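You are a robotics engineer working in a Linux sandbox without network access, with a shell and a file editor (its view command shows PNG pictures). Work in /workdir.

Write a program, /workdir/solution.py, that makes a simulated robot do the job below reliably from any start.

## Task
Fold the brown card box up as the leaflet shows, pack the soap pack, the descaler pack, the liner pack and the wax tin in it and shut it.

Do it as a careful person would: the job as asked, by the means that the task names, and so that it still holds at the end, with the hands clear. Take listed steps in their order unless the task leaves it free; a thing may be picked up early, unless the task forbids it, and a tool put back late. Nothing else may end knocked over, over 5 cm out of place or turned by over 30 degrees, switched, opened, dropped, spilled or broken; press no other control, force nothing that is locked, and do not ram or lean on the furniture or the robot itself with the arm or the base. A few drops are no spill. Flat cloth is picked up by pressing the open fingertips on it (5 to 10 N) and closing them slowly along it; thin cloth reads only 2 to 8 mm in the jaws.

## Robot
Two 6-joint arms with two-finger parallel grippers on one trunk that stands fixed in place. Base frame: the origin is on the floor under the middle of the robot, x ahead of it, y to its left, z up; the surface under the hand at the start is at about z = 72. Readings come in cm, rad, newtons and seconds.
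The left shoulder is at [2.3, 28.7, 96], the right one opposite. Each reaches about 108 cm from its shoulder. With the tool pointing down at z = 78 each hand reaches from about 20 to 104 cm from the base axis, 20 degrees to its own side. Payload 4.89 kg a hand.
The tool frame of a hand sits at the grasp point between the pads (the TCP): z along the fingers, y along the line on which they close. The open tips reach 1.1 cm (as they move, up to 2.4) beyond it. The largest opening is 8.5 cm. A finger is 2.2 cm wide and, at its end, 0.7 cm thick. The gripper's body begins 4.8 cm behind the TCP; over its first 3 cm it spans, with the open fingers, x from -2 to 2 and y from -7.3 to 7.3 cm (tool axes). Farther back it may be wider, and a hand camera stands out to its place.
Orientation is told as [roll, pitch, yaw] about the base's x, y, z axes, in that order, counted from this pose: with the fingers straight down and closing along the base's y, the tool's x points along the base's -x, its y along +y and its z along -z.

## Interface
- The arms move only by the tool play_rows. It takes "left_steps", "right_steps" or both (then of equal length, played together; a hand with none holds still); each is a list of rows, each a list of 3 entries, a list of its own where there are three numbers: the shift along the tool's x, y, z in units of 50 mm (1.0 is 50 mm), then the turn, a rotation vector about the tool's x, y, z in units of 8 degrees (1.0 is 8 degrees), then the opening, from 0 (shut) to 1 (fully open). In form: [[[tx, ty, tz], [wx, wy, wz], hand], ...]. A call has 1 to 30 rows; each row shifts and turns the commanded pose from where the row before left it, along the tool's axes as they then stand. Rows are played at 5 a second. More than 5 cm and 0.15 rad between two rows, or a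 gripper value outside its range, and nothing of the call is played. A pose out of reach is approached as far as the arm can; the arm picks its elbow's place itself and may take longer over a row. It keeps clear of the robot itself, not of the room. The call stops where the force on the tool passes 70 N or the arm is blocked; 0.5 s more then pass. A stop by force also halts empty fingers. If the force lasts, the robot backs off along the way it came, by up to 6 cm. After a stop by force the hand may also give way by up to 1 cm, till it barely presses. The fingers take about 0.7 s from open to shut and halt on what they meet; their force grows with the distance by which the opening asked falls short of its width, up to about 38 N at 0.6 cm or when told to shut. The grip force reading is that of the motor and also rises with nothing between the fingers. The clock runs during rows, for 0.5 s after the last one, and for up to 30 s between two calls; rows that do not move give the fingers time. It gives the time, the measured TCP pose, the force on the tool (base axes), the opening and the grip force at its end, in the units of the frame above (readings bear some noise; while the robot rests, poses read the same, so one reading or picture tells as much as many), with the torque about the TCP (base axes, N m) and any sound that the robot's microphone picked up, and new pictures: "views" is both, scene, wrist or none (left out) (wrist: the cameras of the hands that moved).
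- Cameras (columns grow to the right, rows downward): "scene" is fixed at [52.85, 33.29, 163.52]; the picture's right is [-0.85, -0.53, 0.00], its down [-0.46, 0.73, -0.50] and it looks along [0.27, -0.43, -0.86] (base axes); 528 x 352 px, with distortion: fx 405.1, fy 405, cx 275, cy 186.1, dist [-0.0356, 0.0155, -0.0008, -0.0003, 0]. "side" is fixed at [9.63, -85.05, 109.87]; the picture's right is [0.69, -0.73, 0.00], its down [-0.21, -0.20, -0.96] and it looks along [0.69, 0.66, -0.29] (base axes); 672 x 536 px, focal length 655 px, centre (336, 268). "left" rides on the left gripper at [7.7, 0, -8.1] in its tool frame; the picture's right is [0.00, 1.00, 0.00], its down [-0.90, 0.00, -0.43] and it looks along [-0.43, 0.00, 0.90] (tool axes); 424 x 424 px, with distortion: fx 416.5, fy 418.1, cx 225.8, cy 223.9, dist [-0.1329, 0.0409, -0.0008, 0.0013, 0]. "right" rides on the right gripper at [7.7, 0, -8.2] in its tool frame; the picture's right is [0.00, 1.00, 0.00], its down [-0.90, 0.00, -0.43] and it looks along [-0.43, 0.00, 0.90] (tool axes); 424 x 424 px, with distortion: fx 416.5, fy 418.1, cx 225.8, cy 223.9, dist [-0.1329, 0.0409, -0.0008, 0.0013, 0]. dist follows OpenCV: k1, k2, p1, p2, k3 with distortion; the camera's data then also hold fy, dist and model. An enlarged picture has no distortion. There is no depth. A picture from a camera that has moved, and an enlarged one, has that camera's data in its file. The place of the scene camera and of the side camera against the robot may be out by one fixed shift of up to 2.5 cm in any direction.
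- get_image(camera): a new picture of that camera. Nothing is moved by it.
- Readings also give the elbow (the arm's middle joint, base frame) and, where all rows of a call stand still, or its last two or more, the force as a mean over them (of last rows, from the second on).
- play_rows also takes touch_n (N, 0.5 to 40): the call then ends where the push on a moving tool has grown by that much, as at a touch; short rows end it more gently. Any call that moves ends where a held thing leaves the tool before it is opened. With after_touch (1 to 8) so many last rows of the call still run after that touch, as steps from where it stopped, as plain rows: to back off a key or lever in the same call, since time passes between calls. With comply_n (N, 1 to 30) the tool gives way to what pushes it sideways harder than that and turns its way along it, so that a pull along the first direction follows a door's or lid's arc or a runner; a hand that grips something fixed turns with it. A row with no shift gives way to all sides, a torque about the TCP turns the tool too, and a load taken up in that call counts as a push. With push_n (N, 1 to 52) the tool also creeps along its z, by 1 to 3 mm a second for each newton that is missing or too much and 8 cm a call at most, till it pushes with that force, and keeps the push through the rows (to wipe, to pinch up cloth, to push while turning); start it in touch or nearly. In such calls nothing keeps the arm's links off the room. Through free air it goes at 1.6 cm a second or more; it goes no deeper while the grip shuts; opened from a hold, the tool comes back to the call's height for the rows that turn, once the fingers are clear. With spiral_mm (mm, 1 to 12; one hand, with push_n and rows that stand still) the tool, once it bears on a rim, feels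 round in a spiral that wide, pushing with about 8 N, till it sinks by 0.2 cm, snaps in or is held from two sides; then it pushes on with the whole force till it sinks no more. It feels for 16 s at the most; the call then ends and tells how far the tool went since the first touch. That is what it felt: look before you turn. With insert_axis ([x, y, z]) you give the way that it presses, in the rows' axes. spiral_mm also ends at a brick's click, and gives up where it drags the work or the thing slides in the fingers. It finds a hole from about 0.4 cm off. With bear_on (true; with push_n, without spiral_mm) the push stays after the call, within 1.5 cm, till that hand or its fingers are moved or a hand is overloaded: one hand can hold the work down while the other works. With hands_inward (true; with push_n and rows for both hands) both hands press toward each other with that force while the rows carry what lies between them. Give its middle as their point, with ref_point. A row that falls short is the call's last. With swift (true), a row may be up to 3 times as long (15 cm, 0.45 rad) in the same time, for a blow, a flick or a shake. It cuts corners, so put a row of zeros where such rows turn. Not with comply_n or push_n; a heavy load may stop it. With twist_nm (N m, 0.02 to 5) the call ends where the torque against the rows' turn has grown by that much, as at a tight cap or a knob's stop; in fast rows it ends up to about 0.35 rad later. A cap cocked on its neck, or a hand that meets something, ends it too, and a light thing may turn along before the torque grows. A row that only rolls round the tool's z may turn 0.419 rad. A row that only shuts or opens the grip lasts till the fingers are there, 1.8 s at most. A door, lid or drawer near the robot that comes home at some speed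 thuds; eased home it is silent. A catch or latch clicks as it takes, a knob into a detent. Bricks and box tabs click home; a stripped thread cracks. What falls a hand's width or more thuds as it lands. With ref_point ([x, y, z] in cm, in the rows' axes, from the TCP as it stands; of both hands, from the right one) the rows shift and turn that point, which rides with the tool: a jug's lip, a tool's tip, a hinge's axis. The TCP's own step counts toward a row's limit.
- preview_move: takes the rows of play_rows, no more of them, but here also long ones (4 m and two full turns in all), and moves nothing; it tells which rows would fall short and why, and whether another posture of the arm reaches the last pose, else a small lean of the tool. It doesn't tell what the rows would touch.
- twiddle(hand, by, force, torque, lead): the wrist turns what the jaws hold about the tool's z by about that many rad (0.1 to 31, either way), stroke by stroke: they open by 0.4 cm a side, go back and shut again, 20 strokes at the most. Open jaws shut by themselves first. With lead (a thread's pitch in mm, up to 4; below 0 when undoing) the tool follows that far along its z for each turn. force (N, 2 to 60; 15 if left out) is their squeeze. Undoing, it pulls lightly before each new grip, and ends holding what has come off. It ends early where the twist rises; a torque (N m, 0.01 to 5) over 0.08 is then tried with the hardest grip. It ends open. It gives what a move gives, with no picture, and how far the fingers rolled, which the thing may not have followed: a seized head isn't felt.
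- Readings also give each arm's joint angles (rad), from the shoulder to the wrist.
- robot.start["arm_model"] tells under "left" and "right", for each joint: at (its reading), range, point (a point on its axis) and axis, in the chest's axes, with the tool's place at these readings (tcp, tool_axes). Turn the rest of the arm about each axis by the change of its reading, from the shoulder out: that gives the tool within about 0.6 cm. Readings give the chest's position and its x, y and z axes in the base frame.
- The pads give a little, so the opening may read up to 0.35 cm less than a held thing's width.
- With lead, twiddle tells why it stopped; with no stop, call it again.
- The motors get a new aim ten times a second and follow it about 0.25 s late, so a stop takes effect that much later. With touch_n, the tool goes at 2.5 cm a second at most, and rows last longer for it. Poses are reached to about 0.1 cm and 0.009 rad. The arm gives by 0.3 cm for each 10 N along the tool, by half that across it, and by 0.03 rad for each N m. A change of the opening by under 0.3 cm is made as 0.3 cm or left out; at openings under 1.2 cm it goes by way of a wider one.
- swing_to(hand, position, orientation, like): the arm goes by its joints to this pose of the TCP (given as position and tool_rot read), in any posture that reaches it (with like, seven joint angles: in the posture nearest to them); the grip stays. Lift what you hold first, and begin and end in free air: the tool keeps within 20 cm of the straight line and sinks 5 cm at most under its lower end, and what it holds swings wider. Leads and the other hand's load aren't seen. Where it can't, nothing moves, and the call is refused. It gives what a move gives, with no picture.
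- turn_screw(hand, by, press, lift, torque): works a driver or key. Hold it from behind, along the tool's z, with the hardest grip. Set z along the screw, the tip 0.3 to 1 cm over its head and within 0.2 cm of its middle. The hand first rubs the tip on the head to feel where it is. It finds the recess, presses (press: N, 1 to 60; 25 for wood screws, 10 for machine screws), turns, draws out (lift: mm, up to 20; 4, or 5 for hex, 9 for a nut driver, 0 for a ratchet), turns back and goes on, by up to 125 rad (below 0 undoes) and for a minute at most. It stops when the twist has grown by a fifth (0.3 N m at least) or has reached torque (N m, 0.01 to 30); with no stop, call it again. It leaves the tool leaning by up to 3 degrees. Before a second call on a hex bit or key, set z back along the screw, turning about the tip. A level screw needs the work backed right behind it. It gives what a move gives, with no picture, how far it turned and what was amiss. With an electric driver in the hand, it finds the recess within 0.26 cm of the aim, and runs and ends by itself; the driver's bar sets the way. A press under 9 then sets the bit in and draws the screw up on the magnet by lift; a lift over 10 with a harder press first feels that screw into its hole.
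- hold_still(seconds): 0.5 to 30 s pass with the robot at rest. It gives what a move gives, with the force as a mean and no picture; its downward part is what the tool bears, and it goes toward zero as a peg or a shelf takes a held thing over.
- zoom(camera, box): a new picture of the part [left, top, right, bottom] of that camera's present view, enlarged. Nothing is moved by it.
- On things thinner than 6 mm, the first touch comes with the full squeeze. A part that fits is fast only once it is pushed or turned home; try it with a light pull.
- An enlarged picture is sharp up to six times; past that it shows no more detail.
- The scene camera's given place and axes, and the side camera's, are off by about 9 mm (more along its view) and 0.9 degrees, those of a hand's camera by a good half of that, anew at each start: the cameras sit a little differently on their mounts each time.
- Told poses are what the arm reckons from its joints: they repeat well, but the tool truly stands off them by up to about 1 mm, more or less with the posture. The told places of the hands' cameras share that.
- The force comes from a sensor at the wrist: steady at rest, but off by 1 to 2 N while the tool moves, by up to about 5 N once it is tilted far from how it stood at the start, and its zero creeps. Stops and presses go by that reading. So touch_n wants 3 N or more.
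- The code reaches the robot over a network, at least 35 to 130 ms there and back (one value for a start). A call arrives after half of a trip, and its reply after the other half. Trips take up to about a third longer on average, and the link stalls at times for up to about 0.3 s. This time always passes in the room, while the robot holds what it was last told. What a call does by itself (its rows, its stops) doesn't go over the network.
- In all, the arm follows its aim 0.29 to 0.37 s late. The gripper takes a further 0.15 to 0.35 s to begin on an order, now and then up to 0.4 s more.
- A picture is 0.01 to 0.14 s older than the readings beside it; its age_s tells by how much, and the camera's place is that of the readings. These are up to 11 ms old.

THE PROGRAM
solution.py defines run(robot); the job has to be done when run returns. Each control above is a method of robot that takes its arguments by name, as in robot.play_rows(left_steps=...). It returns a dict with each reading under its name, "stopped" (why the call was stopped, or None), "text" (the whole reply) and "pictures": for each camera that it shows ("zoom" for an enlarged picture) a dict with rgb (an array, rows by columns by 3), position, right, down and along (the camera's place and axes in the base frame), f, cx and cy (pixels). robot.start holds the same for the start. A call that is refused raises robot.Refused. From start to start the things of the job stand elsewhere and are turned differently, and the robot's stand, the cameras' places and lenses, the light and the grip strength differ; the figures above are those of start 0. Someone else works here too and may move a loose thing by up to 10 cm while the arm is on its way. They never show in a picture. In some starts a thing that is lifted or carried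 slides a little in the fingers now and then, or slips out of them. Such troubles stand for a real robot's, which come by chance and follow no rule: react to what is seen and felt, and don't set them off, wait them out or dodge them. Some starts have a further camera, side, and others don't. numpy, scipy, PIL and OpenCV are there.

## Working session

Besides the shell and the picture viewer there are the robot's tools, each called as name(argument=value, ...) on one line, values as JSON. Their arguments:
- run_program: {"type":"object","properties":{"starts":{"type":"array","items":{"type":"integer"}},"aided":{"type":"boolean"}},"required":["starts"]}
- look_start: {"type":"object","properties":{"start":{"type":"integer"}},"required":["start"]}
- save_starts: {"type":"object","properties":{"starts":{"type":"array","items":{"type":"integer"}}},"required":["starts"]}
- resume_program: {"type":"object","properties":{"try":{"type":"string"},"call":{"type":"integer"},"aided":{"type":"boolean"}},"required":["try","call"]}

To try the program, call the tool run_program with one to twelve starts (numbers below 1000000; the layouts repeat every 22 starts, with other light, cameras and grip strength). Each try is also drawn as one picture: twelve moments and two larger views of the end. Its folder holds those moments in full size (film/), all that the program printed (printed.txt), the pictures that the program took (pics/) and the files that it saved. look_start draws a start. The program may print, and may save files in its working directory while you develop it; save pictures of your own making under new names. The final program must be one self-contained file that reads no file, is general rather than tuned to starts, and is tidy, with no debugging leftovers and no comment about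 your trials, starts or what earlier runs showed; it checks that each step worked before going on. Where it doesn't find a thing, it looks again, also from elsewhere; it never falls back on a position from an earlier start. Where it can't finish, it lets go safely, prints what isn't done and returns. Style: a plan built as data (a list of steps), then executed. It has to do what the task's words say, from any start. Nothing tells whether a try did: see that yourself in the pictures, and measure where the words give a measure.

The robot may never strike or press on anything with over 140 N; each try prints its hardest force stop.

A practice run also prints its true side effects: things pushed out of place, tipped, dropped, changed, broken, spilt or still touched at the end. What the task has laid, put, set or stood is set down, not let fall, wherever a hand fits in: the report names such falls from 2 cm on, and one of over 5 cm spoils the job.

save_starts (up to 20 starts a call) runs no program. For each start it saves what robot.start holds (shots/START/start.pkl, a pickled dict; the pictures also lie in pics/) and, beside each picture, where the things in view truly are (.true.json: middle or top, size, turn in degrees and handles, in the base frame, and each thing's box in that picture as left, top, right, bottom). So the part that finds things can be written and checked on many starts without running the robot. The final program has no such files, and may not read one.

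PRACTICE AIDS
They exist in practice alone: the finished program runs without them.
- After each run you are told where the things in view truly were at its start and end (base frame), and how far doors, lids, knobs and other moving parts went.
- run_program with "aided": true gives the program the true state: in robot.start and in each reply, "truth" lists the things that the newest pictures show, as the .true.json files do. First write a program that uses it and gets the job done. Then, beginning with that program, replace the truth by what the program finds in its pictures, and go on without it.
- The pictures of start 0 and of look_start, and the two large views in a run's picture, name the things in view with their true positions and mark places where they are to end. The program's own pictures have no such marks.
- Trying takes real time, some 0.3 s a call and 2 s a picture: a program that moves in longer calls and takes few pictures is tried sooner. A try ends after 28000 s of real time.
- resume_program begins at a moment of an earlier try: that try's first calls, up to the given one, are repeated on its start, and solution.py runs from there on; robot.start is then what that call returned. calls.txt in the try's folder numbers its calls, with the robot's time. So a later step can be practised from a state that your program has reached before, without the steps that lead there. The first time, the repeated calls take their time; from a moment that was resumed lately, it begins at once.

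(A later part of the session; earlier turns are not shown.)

```bash
cd /workdir; ls -la . src; cat b.sh; cat src/a_head.py src/b_arms.py
```

```text
.:
total 128
drwxr-xr-x  8 agent agent  4096 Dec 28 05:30 .
drwxr-xr-x 22 root  root   4096 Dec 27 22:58 ..
-rwxr-xr-x  1 agent agent    92 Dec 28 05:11 b.sh
-rw-r--r--  1 agent agent  1630 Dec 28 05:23 devlib.py
-rw-r--r--  1 agent agent   636 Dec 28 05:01 e1.py
-rw-r--r--  1 agent agent  1009 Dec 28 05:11 e2.py
-rw-r--r--  1 agent agent   802 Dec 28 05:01 lay.py
-rw-r--r--  1 agent agent  7670 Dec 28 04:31 lib.py
-rw-r--r--  1 agent agent   676 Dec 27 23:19 montage.py
-rw-r--r--  1 agent agent  7875 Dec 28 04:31 ops.py
drwxr-xr-x  2 agent agent  4096 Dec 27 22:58 pics
-rw-r--r--  1 agent agent   585 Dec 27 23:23 rect.py
drwxr-xr-x 47 agent agent  4096 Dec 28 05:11 runs
drwxr-xr-x 24 agent agent  4096 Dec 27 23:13 shots
-rw-r--r--  1 agent agent 10653 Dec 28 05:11 solution.py
drwxr-xr-x  2 agent agent  4096 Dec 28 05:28 src
drwxr-xr-x  3 agent agent  4096 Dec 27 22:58 start0
-rw-r--r--  1 agent agent  1296 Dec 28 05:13 t_col.py
-rw-r--r--  1 agent agent  2512 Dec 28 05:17 t_dims.py
-rw-r--r--  1 agent agent   780 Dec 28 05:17 t_fit.py
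-rw-r--r--  1 agent agent   572 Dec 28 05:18 t_item.py
-rw-r--r--  1 agent agent  2221 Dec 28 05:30 t_lay.py
-rw-r--r--  1 agent agent  1254 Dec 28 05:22 t_lev.py
-rw-r--r--  1 agent agent  1046 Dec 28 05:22 t_map.py
-rw-r--r--  1 agent agent   624 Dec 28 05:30 t_reach.py
drwxr-xr-x  2 agent agent  4096 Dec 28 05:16 v

src:
total 52
drwxr-xr-x 2 agent agent  4096 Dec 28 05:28 .
drwxr-xr-x 8 agent agent  4096 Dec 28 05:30 ..
-rw-r--r-- 1 agent agent  2682 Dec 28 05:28 a_head.py
-rw-r--r-- 1 agent agent  7983 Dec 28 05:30 b_arms.py
-rw-r--r-- 1 agent agent  3973 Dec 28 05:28 c_model.py
-rw-r--r-- 1 agent agent 13069 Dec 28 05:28 d_eyes.py
-rw-r--r-- 1 agent agent 11570 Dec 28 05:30 e_layout.py
#!/bin/bash
( cat src/a_head.py src/b_arms.py; echo "import json"; cat "$@" ) > solution.py
"""Fold the brown card box, pack the four things in it and shut it.

Lengths are in cm, angles in degrees and forces in N. Places on the box are (u, v, z) from the
middle of its base: u toward its right side, v toward the lid and z up from the table.
"""
import itertools
import re
from collections import namedtuple

import cv2
import numpy as np
from scipy import ndimage
from scipy.optimize import least_squares
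from scipy.spatial.distance import cdist
from scipy.spatial.transform import Rotation

HANDS = ("left", "right")
TABLE = 72.0
OPEN = 8.5
UP = np.array([0.0, 0.0, 1.0])
DOWN = np.diag([-1.0, 1.0, -1.0])


class Trouble(Exception):
    """A step did not go as it should."""


# ---------------------------------------------------------------- geometry

def vec(*values):
    return np.array(values, float)


def unit(v):
    return np.asarray(v, float) / np.linalg.norm(v)


def sin(angle):
    return np.sin(np.radians(angle))


def cos(angle):
    return np.cos(np.radians(angle))


def heading(v):
    return np.degrees(np.arctan2(v[1], v[0]))


def wrap(angle, middle=0.0, period=360.0):
    return (angle - middle + period / 2) % period - period / 2 + middle


def turn(axis, angle):
    return Rotation.from_rotvec(unit(axis) * np.radians(angle)).as_matrix()


def yawed(angle):
    return np.array([[cos(angle), -sin(angle), 0], [sin(angle), cos(angle), 0], [0, 0, 1]])


def tool_axes(camera, lean=(1, 0), tilt=0.0):
    """Fingers down with the camera toward `camera`, then the wrist leant by `tilt` toward `lean`."""
    return turn((-lean[1], lean[0], 0), tilt) @ yawed(heading(camera) + 180) @ DOWN


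def tip_reach(gap):
    """How far the fingertips reach beyond the TCP at this opening."""
    return float(np.interp(gap / OPEN, [0, 0.25, 0.5, 0.75, 1], [2.4, 2.35, 2.15, 1.75, 1.1]))


# A place of the TCP, the tool's axes, the opening, and the least number of rows to get there.
Pose = namedtuple("Pose", "p R gap rows", defaults=(None, None, None, 1))
STILL = Pose(rows=3)


class Frame:
    """A place and a turn on the table."""

    def __init__(self, x, y, yaw):
        self.origin, self.yaw, self.axes = vec(x, y, TABLE), float(yaw), yawed(yaw)

    def to_world(self, points):
        return np.asarray(points, float) @ self.axes.T + self.origin

    def to_local(self, points):
        return (np.asarray(points, float) - self.origin) @ self.axes

    def tip(self, point, axes, gap=0.0, offset=(0, 0, 0), rows=1):
        """The pose that puts the fingertips' middle (plus `offset`, in tool axes) on `point`."""
        R = self.axes @ axes
        return Pose(self.to_world(point) - R @ (vec(0, 0, tip_reach(gap)) + offset), R, gap, rows)


# ---------------------------------------------------------------- arms

class Reach:
    """What one arm reaches with its elbow up and its wrist pointing outward."""

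    def __init__(self, model, chest):
        point, axis = np.array(model["point"]), np.array(model["axis"])
        self.shoulder = point[0] + chest
        normal = axis[1]
        self.upper, self.fore = (np.linalg.norm(np.cross(point[b] - point[a], normal)) for a, b in ((1, 3), (3, 4)))
        self.offset = (point[5] - point[0]) @ normal
        self.wrist = abs((point[6] - point[5]) @ axis[5])
        self.tool = abs((model["tcp"] - point[5]) @ axis[6])
        self.roll_limit = np.degrees(model["range"][6][1])

    def wrist_joints(self, p, R):
        """The arm's bearing, and its three wrist joints from the shoulder, the forearm's end first."""
        last = p - self.tool * R[:, 2] - self.shoulder
        bearing = heading(last) - np.degrees(np.arcsin(self.offset / max(np.hypot(*last[:2]), 15.0)))
        normal = vec(-sin(bearing), cos(bearing), 0)
        middle = last - self.wrist * unit(np.cross(R[:, 2], normal))
        return bearing, middle - self.offset * normal, middle, last

    def posture(self, p, R):
        """The arm's bearing, its span from shoulder to wrist and the roll of its last joint."""
        bearing, first, middle, last = self.wrist_joints(p, R)
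        return bearing, np.linalg.norm(first), heading((middle - last) @ R)

    def balls(self, pose):
        """The middles of balls of 5 cm radius that cover the wrist and the forearm."""
        _, first, middle, last = self.wrist_joints(pose.p, pose.R)
        span = np.linalg.norm(first)
        along = (span ** 2 + self.upper ** 2 - self.fore ** 2) / (2 * span)
        rise = np.sqrt(max(self.upper ** 2 - along ** 2, 0))
        elbow = first / span * along + unit(np.cross(first, np.cross(UP, first))) * rise
        return self.shoulder + np.array([last, middle, (first + middle) / 2, *np.linspace(first, elbow, 7)])

    def margin(self, poses):
        """The least reach to spare over these poses; four degrees of roll count as a centimetre."""
        spare = []
        for pose in poses:
            _, span, roll = self.posture(pose.p, pose.R)
            spare.append(min(self.upper + self.fore - span, span - 22, (self.roll_limit - abs(roll)) / 4))
        return min(spare)

    def split(self, p, R):
        """The tool's axes as a lean and a yaw, so that blending them never passes the roll limit."""
        axis = np.cross(-UP, R[:, 2])
        size = np.linalg.norm(axis)
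        lean = axis / size * np.arctan2(size, -R[2, 2]) if size > 1e-9 else np.zeros(3)
        upright = Rotation.from_rotvec(lean).as_matrix().T @ R @ DOWN
        bearing, _, roll = self.posture(p, R)
        return np.append(lean, np.radians(wrap(heading(upright[:, 0]), bearing + roll)))

    @staticmethod
    def join(parts):
        return Rotation.from_rotvec(parts[:3]).as_matrix() @ yawed(np.degrees(parts[3])) @ DOWN


class Arms:
    """Both arms, moved by absolute poses. `aim` is what each was last told."""

    def __init__(self, robot):
        self.robot, self.reading, self.clicks = robot, robot.start, 0
        chest = np.array(robot.start["chest position"])
        self.reach = {h: Reach(robot.start["arm_model"][h], chest) for h in HANDS}
        self.aim = {h: self.pose(h) for h in HANDS}

    def call(self, name, **arguments):
        try:
            reply = getattr(self.robot, name)(**arguments)
        except self.robot.Refused as refusal:
            raise Trouble(f"{name} was refused: {refusal}")
        if "left_position" in reply:
            self.reading = reply
        self.clicks += sum(line.count("click") for line in reply["text"].split("\n") if line.startswith("heard"))
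        return reply

    def pose(self, hand):
        R = Rotation.from_euler("xyz", self.reading[hand + "_tool_rot"]).as_matrix() @ DOWN
        return Pose(vec(*self.reading[hand + "_position"]), R, float(np.clip(self.gap(hand), 0, OPEN)))

    def gap(self, hand):
        return self.reading[hand + "_finger_gap"]

    def force(self, hand):
        return vec(*self.reading.get(hand + "_mean force", self.reading[hand + "_force"]))

    def rows(self, ways, step):
        """Each hand's way cut into equally many short rows, starting at its aim."""
        rows = {hand: [self.aim[hand]] for hand in ways}
        for targets in itertools.zip_longest(*ways.values(), fillvalue=Pose()):
            legs, count = {}, 1
            for hand, target in zip(ways, targets):
                a = rows[hand][-1]
                b = Pose(*(old if new is None else new for old, new in zip(a, target)))
                qa, qb = (self.reach[hand].split(q.p, q.R) for q in (a, b))
                swing = np.linalg.norm((qb - qa)[:3]) + abs(qb[3] - qa[3])
                count = max(count, b.rows, np.linalg.norm(b.p - a.p) / step, swing / 0.14)
                legs[hand] = a, b, qa, qb
            count = int(np.ceil(count - 1e-6))
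            for hand, (a, b, qa, qb) in legs.items():
                rows[hand] += [Pose(a.p + (b.p - a.p) * k, Reach.join(qa + (qb - qa) * k), b.gap)
                               for k in np.arange(1, count + 1) / count]
        return rows

    def move(self, ways, step=3.0, carrying=False, **options):
        """Play each hand's list of poses. Tells whether the move was ended by the touch asked for."""
        rows = self.rows(ways, step)
        total = len(next(iter(rows.values()))) - 1
        for first in range(0, total, 30):
            last = min(total, first + 30)
            steps = {hand + "_steps": [[(a.R.T @ (b.p - a.p) / 5).tolist(),
                                        (Rotation.from_matrix(a.R.T @ b.R).as_rotvec(degrees=True) / 8).tolist(),
                                        float(b.gap / OPEN)]
                                       for a, b in zip(way[first:last], way[first + 1:last + 1])]
                     for hand, way in rows.items()}
            reply = self.call("play_rows", views="none", **steps, **options)
            stop = reply["stopped"] or next((key for key in reply if "out of reach" in key), None)
            if not stop:
                self.aim.update({hand: way[last] for hand, way in rows.items()})
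                continue
            row = re.search(r"row (\d+)", stop)
            done = min(first + int(row.group(1)), last) if row else last
            self.aim.update({hand: self.pose(hand)._replace(gap=way[done].gap) for hand, way in rows.items()})
            if "held thing left" in stop and not carrying:
                return self.move({h: way[min(done + 1, total):] for h, way in rows.items()}, step, **options)
            if "as much as was asked" in stop:
                return True
            raise Trouble(stop)
        return False

    def go(self, hand, *poses, **options):
        return self.move({hand: poses}, **options)

    def settle(self, *hands):
        """In free air: rest, and take the aim from where the hand has come to."""
        self.move({hand: [STILL] for hand in hands})
        for hand in hands:
            actual = self.pose(hand).p
            if np.linalg.norm(self.force(hand)) < 6 and np.linalg.norm(actual - self.aim[hand].p) > 0.13:
                self.aim[hand] = self.aim[hand]._replace(p=actual)

    def above(self, hand, pose, heights=(27, 21, 15, 12)):
        """The pose lifted as high as the arm reaches, for crossing over things."""
        lifted = [pose._replace(p=vec(*pose.p[:2], max(pose.p[2], TABLE + height))) for height in heights]
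        return next((q for q in lifted if self.reach[hand].margin([q]) > 0.7), lifted[-1])

    def travel(self, targets):
        """Up, across and down to each hand's target."""
        self.move({hand: [self.above(hand, self.aim[hand]._replace(rows=1)), self.above(hand, target), target]
                   for hand, target in targets.items()}, step=4.0)
        self.settle(*targets)
```

```bash
cd /workdir; cat src/c_model.py src/d_eyes.py
```

```text
# ---------------------------------------------------------------- the things

CARD = 0.3
SIDE, WALL, LID = 8.4, 4.9, 15.8   # the base's half size, a wall's height and the lid's length, crease to crease
FRONT, BACK, RIGHT, LEFT = (0, -1), (0, 1), (1, 0), (-1, 0)
NAMED = {1: "right", -1: "left"}


def mirrored(half):
    return half + [(-u, v) for u, v in half]


def panel_table():
    """Per panel of the flat blank: its parent, the way it points, its crease's distance and its outline."""
    panels = {
        "base": (None, None, None, mirrored([(8.5, -8.4), (8.5, 8.4)])),
        "front wall": ("base", (0, -1), 8.4, mirrored([(8.6, -8.4), (8.6, -13.3)])),
        "wall top": ("front wall", (0, -1), 13.3, mirrored([(8.2, -13.3), (8.2, -13.95)])),
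        "inner wall": ("wall top", (0, -1), 13.95, mirrored([(8.3, -13.95), (8.05, -18.7)])),
        "back wall": ("base", (0, 1), 8.4, mirrored([(8.6, 8.4), (8.6, 13.3)])),
        "lid": ("back wall", (0, 1), 13.3, mirrored([(8.2, 13.3), (8.2, 29.1)])),
        "flap": ("lid", (0, 1), 29.1, mirrored([(7.8, 29.1), (6.5, 33.1)])),
    }
    wing = [(8.05, 13.7), (9.9, 14.7), (11.3, 16.5), (12.25, 18.5), (12.25, 26.8), (8.05, 28.5)]
    for s, name in NAMED.items():
        panels[name + " side"] = ("base", (s, 0), 8.4, [(s * u, v) for u in (8.4, 13.5) for v in (-8.02, 8.02)])
        panels[name + " wing"] = ("lid", (s, 0), 8.05, [(s * u, v) for u, v in wing])
        panels[name + " tab"] = ("inner wall", (0, -1), 18.7, [(s * u, v) for u in (2.95, 6.45) for v in (-18.7, -19)])
        for end, e, far in (("back", 1, 13.67), ("front", -1, 14.04)):
            ear = [(8.8, 8.02), (13.32, 8.02), (13.32, far - 2), (12.3, far), (8.8, far)]
            panels[f"{name} {end} ear"] = (name + " side", (0, e), 8.02, [(s * u, e * v) for u, v in ear])
    return panels


def prism(outline, height):
    return np.array([(u, v, z) for u, v in outline for z in (0.0, height)])


PANELS = panel_table()
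SLABS = {name: prism(panel[3], CARD) for name, panel in PANELS.items()}


def frame_of(state):
    return Frame(state["x"], state["y"], state["yaw"])


def box_parts(state):
    """The corners of every panel, for the box's place (x, y, yaw) and its creases' angles."""
    frame = frame_of(state)
    placed = {"base": (frame.axes, frame.origin)}
    for name, (parent, way, distance, _) in PANELS.items():
        if parent:
            R, t = placed[parent]
            crease = vec(way[0] * distance, way[1] * distance, CARD / 2)
            bend = turn((way[1], -way[0], 0), state[name])
            placed[name] = R @ bend, t + R @ (crease - bend @ crease)
    return [SLABS[name] @ R.T + t for name, (R, t) in placed.items()]


class Item(namedtuple("Item", "name size tint spot grip_yaw")):
    """A thing to pack: its size, its colour against the table, its place in the box and the
    direction there, from u, in which the fingers close on it. A round thing is as long as wide."""

    @property
    def round(self):
        return self.size[0] == self.size[1]

    def parts(self, state):
        length, width, height = self.size
        if self.round:
            outline = [(width / 2 * cos(a), width / 2 * sin(a)) for a in range(0, 360, 20)]
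        else:
            outline = mirrored([(length / 2, -width / 2), (length / 2, width / 2)])
        return [frame_of(state).to_world(prism(outline, height)) + UP * state.get("z", 0)]

    def distance(self, state, points):
        """How far these points lie outside it, seen from above."""
        beyond = abs(frame_of(state).to_local(points)[..., :2]) - np.divide(self.size[:2], 2)
        return np.linalg.norm(np.maximum(beyond, 0), axis=-1)


ITEMS = (
    Item("wax tin", (5.4, 5.4, 1.9), (0.9, 0.0), (3.1, 4.0), 0),
    Item("descaler pack", (6.6, 4.2, 1.9), (0.42, -1.1), (-3.4, 3.4), 90),
    Item("soap pack", (6.8, 4.5, 2.0), (-1.1, 0.55), (3.2, -2.9), 0),
    Item("liner pack", (7.0, 4.4, 2.0), (0.12, 1.4), (-3.2, -2.8), 0),
)


# ---------------------------------------------------------------- eyes

BROWN = vec(0.145, 0.20)   # the card's colour against the table's, as log(R/G) and log(G/B)
MOUNT_SPREAD = vec(0.4, 0.4, 0.4, 0.008, 0.008, 0.008)


def table_grid(step, height=0.0):
    x, y = np.meshgrid(np.arange(15, 125, step), np.arange(-85, 65, step), indexing="ij")
    return np.stack([x, y, np.full(x.shape, TABLE + height)], axis=-1)


def stamp(outlines, size):
    """A picture that is 1 within these convex outlines of (row, column) points."""
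    picture = np.zeros(size, np.float32)
    for outline in outlines:
        cv2.fillConvexPoly(picture, cv2.convexHull(np.int32(outline[:, ::-1] * 16)), 1, shift=4)
    return picture


def brownness(colour):
    """0 on the table and 1 on the card; NaN on other colours."""
    along = colour[..., :2] @ BROWN / (BROWN @ BROWN)
    across = colour[..., :2] @ unit((BROWN[1], -BROWN[0]))
    return np.where((along > -0.4) & (along < 2.2) & (abs(across) < 0.1), along, np.nan)


def card_evidence(colour):
    """1 on the card, -1 on the table and 0 on other colours."""
    return np.nan_to_num(np.clip(2 * brownness(colour) - 1, -1, 1))


def foreignness(profiles):
    """Along lines that start outside a thing: 0 on table and card, 1 on other colours and on white."""
    tint, light = profiles[..., :2], profiles[..., 2]
    along = np.clip(tint @ BROWN / (BROWN @ BROWN), -0.15, 1.4)
    coloured = np.linalg.norm(tint - along[..., None] * BROWN, axis=-1) / 0.15 - 0.3
    white = (light - light[:, :3].mean(axis=1, keepdims=True)) / 0.25 - 0.3
    return np.maximum.accumulate(np.clip(np.maximum(coloured, white), 0, 1), axis=1)


class View:
    """A picture of a hand's camera, as log(R/G), log(G/B) and log(G), with the fingers blanked out.
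    Places in it are (x/z, y/z) in the camera's axes."""

    def __init__(self, hand, picture, pose):
        self.hand, self.picture = hand, picture
        self.position = vec(*picture["position"])
        self.axes = Rotation.from_matrix([picture[k] for k in ("right", "down", "along")]).as_matrix()
        light = np.log(cv2.GaussianBlur(np.float32(picture["rgb"]), (0, 0), 0.8) + 4)
        self.colour = np.dstack([light[..., :2] - light[..., 1:], light[..., 1]])
        for side in (1, -1):
            finger = [(x, side * (pose.gap / 2 + y), z) for x in (-1.6, 1.6)
                      for z, wide in ((tip_reach(pose.gap) + 0.3, 1.8), (-3, 3)) for y in (-0.5, wide)]
            outline = self.pixels(self.project(finger @ pose.R.T + pose.p, np.zeros(6)))
            self.colour[stamp([outline.T], light.shape[:2]) > 0] = np.nan

    def project(self, points, mount):
        local = ((points - self.position) @ self.axes.T - mount[:3]) @ Rotation.from_rotvec(mount[3:]).as_matrix()
        return local[..., :2] / np.maximum(local[..., 2:], 1.0)

    def pixels(self, places):
        x, y = np.moveaxis(np.clip(places, -1, 1), -1, 0)
        k1, k2, p1, p2, k3 = self.picture["dist"]
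        r2 = x * x + y * y
        scale = 1 + r2 * (k1 + r2 * (k2 + r2 * k3))
        column = self.picture["cx"] + self.picture["f"] * (x * scale + 2 * p1 * x * y + p2 * (r2 + 2 * x * x))
        row = self.picture["cy"] + self.picture["fy"] * (y * scale + p1 * (r2 + 2 * y * y) + 2 * p2 * x * y)
        return np.array([row, column]) - 0.5

    def sample(self, places):
        """The colour at these places; NaN outside the picture."""
        pixels = self.pixels(places)
        return np.stack([ndimage.map_coordinates(self.colour[..., k], pixels, order=1, cval=np.nan)
                         for k in range(3)], axis=-1)


Marks = namedtuple("Marks", "start end share normal found asked")


class Eyes:
    """Fits outlines of convex parts to the pictures of the hands' cameras."""

    def __init__(self):
        self.mount = {hand: np.zeros(6) for hand in HANDS}
        self.table = {}

    def learn_table(self, views):
        """The commonest colour in each camera's pictures is the table's."""
        for hand in {view.hand for view in views}:
            tints = np.concatenate([v.colour[::3, ::3, :2].reshape(-1, 2) for v in views if v.hand == hand])
            edges = np.arange(-0.3, 0.7, 0.01)
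            counts = ndimage.gaussian_filter(np.histogram2d(*tints.T, bins=[edges, edges])[0], 2)
            self.table[hand] = vec(*edges[list(np.unravel_index(counts.argmax(), counts.shape))] + 0.005, 0)

    def colour_at(self, view, points):
        return view.sample(view.project(points, self.mount[view.hand])) - self.table[view.hand]

    def marks(self, view, parts, signal, window):
        """Points along the parts' common outline, and where the picture shows it near each of them."""
        corners = view.project(np.concatenate(parts), self.mount[view.hand])
        pixel, reach = 1 / view.picture["f"], window / view.picture["f"]
        firsts = np.cumsum([0] + [len(part) for part in parts])
        hulls = [a + cv2.convexHull(np.float32(corners[a:b] / pixel), returnPoints=False)[:, 0]
                 for a, b in zip(firsts, firsts[1:])]
        start, end = np.concatenate(hulls), np.concatenate([np.roll(hull, -1) for hull in hulls])
        along = corners[end] - corners[start]
        length = np.linalg.norm(along, axis=1) + 1e-9
        normals = along[:, ::-1] * (1, -1) / length[:, None]
        offsets = np.sum(normals * corners[start], axis=1)
        hull_starts = np.cumsum([0] + [len(hull) for hull in hulls[:-1]])

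        def covered(places):
            return (np.maximum.reduceat(places @ normals.T - offsets, hull_starts, axis=-1) < 0).any(axis=-1)

        counts = np.minimum(np.round(length / (4 * pixel)), 80).astype(int)
        edge = np.repeat(np.arange(len(start)), counts)
        share = np.concatenate([(np.arange(n) + 0.5) / max(n, 1) for n in counts])[:, None]
        solid = np.concatenate(parts)
        place = view.project(solid[start[edge]] * (1 - share) + solid[end[edge]] * share, self.mount[view.hand])
        normal = normals[edge]
        keep = covered(place - reach * normal) & (abs(place) < 0.6).all(axis=1)
        for out in (0.3 * pixel, reach / 2, reach):
            keep &= ~covered(place + out * normal)
        edge, share, place, normal = edge[keep], share[keep], place[keep], normal[keep]
        steps = np.linspace(reach, -reach, 4 * window + 1)
        colour = view.sample(place[:, None] + steps[:, None] * normal[:, None]) - self.table[view.hand]
        level, seen = signal(colour), np.isfinite(colour).all(axis=(1, 2))
        outer, inner = level[:, :3].mean(axis=1), level[:, -3:].mean(axis=1)
        good = seen & (inner > 0.6) & (outer < 0.4) & (inner - outer > 0.5)
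        filled = (level[good] - (inner + outer)[good, None] / 2) * 2 / (inner - outer)[good, None] + 0.5
        shift = (np.clip(np.nan_to_num(filled, nan=1), 0, 1).mean(axis=1) - 0.5) * len(steps) * (steps[0] - steps[1])
        return Marks(start[edge[good]], end[edge[good]], share[good], normal[good],
                     place[good] + shift[:, None] * normal[good], seen.sum())

    def fit(self, shape, state, spread, views, signal, windows=(16, 8, 5, 4), calibrate=()):
        """Adjust the entries of `state` named in `spread`, and the mounts of the hands in `calibrate`,
        till the shape's outline lies on the pictures. Gives the new state and the share that fits."""
        names, guess = list(spread), vec(*(state[name] for name in spread))
        scale = np.concatenate([list(spread.values())] + [MOUNT_SPREAD] * len(calibrate))

        def unpack(x):
            values = x * scale
            mounts = {**self.mount, **dict(zip(calibrate, values[len(names):].reshape(-1, 6)))}
            return {**state, **dict(zip(names, guess + values[:len(names)]))}, mounts

        def errors(x, marks):
            trial, mounts = unpack(x)
            solid, pixels = np.concatenate(shape(trial)), []
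            for view, m in zip(views, marks):
                place = view.project(solid[m.start] * (1 - m.share) + solid[m.end] * m.share, mounts[view.hand])
                pixels.append(np.sum((place - m.found) * m.normal, axis=1) * view.picture["f"])
            return np.concatenate(pixels + [x])

        x = np.concatenate([np.zeros(len(names))] + [self.mount[hand] / MOUNT_SPREAD for hand in calibrate])
        for window in windows:
            marks = [self.marks(view, shape(unpack(x)[0]), signal, window) for view in views]
            x = least_squares(errors, x, args=(marks,), loss="cauchy", f_scale=window / 4, max_nfev=12).x
            self.mount = unpack(x)[1]
        close = np.sum(abs(errors(x, marks)[:-len(x)]) < 2)
        return unpack(x)[0], close / max(sum(m.asked for m in marks), 20)

    def search_box(self, state, views):
        """The place on the whole table where the box's footprint matches best."""
        grid = table_grid(1.0)
        seen = np.float32(np.clip(sum(card_evidence(self.colour_at(view, grid)) for view in views), -1, 1))
        found = []
        for yaw in range(-180, 180, 3):
            parts = box_parts({**state, "x": 37, "y": 37, "yaw": yaw})
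            score = cv2.filter2D(seen, -1, stamp([p[:, :2] for p in parts], (75, 75)), borderType=cv2.BORDER_CONSTANT)
            found.append((score.max(), *grid.reshape(-1, 3)[score.argmax(), :2], yaw))
        return {**state, **dict(zip(("x", "y", "yaw"), max(found)[1:]))}

    def search_angle(self, state, name, angles, views):
        """Which of these angles of a crease matches the pictures best; in doubt, the one it has."""
        places = (np.stack(np.mgrid[:424, :424], axis=-1) - 212) / 400
        seen = [card_evidence(view.sample(places) - self.table[view.hand]) for view in views]

        def match(angle):
            parts = box_parts({**state, name: angle})
            shapes = ([view.project(p, self.mount[view.hand]) * 400 + 212 for p in parts] for view in views)
            return sum(np.sum(s * stamp(shape, s.shape)) for s, shape in zip(seen, shapes)) - 3 * abs(angle - state[name])

        return max([state[name], *angles], key=match)

    def find_item(self, item, views, least=0.55):
        """The item's place (x, y, yaw), or None."""
        grid, colour = table_grid(0.4, item.size[2] - 0.5), unit(item.tint)
        tried, found = [], []
        for view in views:
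            tint = np.nan_to_num(self.colour_at(view, grid)[..., :2])
            labels, count = ndimage.label(tint @ colour > np.maximum(0.45, 0.93 * np.linalg.norm(tint, axis=-1)),
                                          np.ones((3, 3)))
            areas = np.bincount(labels.ravel()) * 0.4 ** 2
            for label in np.flatnonzero((areas > 3) & (areas < 55)):
                middle, sides, yaw = cv2.minAreaRect(np.float32(grid[labels == label][:, :2]))
                if any(np.hypot(*np.subtract(middle, other)) < 0.6 for other in tried):
                    continue
                tried.append(middle)
                guess = dict(x=middle[0], y=middle[1], yaw=yaw + 90 * (sides[1] > sides[0]))
                spread = dict(x=1.5, y=1.5) if item.round else dict(x=1.5, y=1.5, yaw=15)
                found.append(self.fit(item.parts, guess, spread, views, foreignness, (11, 8, 6, 5)))
        place, share = max(found, key=lambda result: result[1], default=(None, 0))
        return place if share > least else None


class Room:
    """Where the table begins, and how far each place on it lies from things that are not the job's."""

    def __init__(self, eyes, views, own_parts):
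        grid = table_grid(1.0)
        self.corner = grid[0, 0, :2]
        own = stamp([part[:, :2] - self.corner for part in own_parts], grid.shape[:2]) > 0
        bare = np.any([self.bare_table(eyes.colour_at(view, grid)) for view in views], axis=0)
        bare |= ndimage.binary_dilation(own, iterations=3)
        ahead = abs(grid[0, :, 1] + 18) < 28
        first = 1 + np.max(np.flatnonzero(bare[:55, ahead].mean(axis=1) < 0.75), initial=0)
        self.edge = grid[first, 0, 0] - 1.3
        bare[5:first + 2] = True
        labels = ndimage.label(~bare)[0]
        self.distance = ndimage.distance_transform_edt(bare | (np.bincount(labels.ravel()) < 7)[labels])

    @staticmethod
    def bare_table(colour):
        """The wide, even stretches of the table's colour."""
        level = colour[..., :2] @ BROWN / (BROWN @ BROWN)
        even = (abs(level) < 0.5) & (abs(colour[..., :2] @ unit((BROWN[1], -BROWN[0]))) < 0.08)
        for axis in (0, 1):
            even &= abs(np.diff(colour[..., 2], axis=axis, prepend=np.nan)) < 0.15
            even &= abs(np.diff(level, axis=axis, prepend=np.nan)) < 0.25
        labels, count = ndimage.label(ndimage.binary_opening(even, np.ones((2, 2))))
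        wide = [k for k in range(1, count + 1) if np.sum(labels == k) > 200 and np.median(level[labels == k]) > -0.25]
        return np.isin(labels, wide)

    def clearance(self, points):
        cells = np.moveaxis(np.asarray(points)[..., :2] - self.corner, -1, 0)
        return ndimage.map_coordinates(self.distance, cells, order=1, mode="nearest")
```

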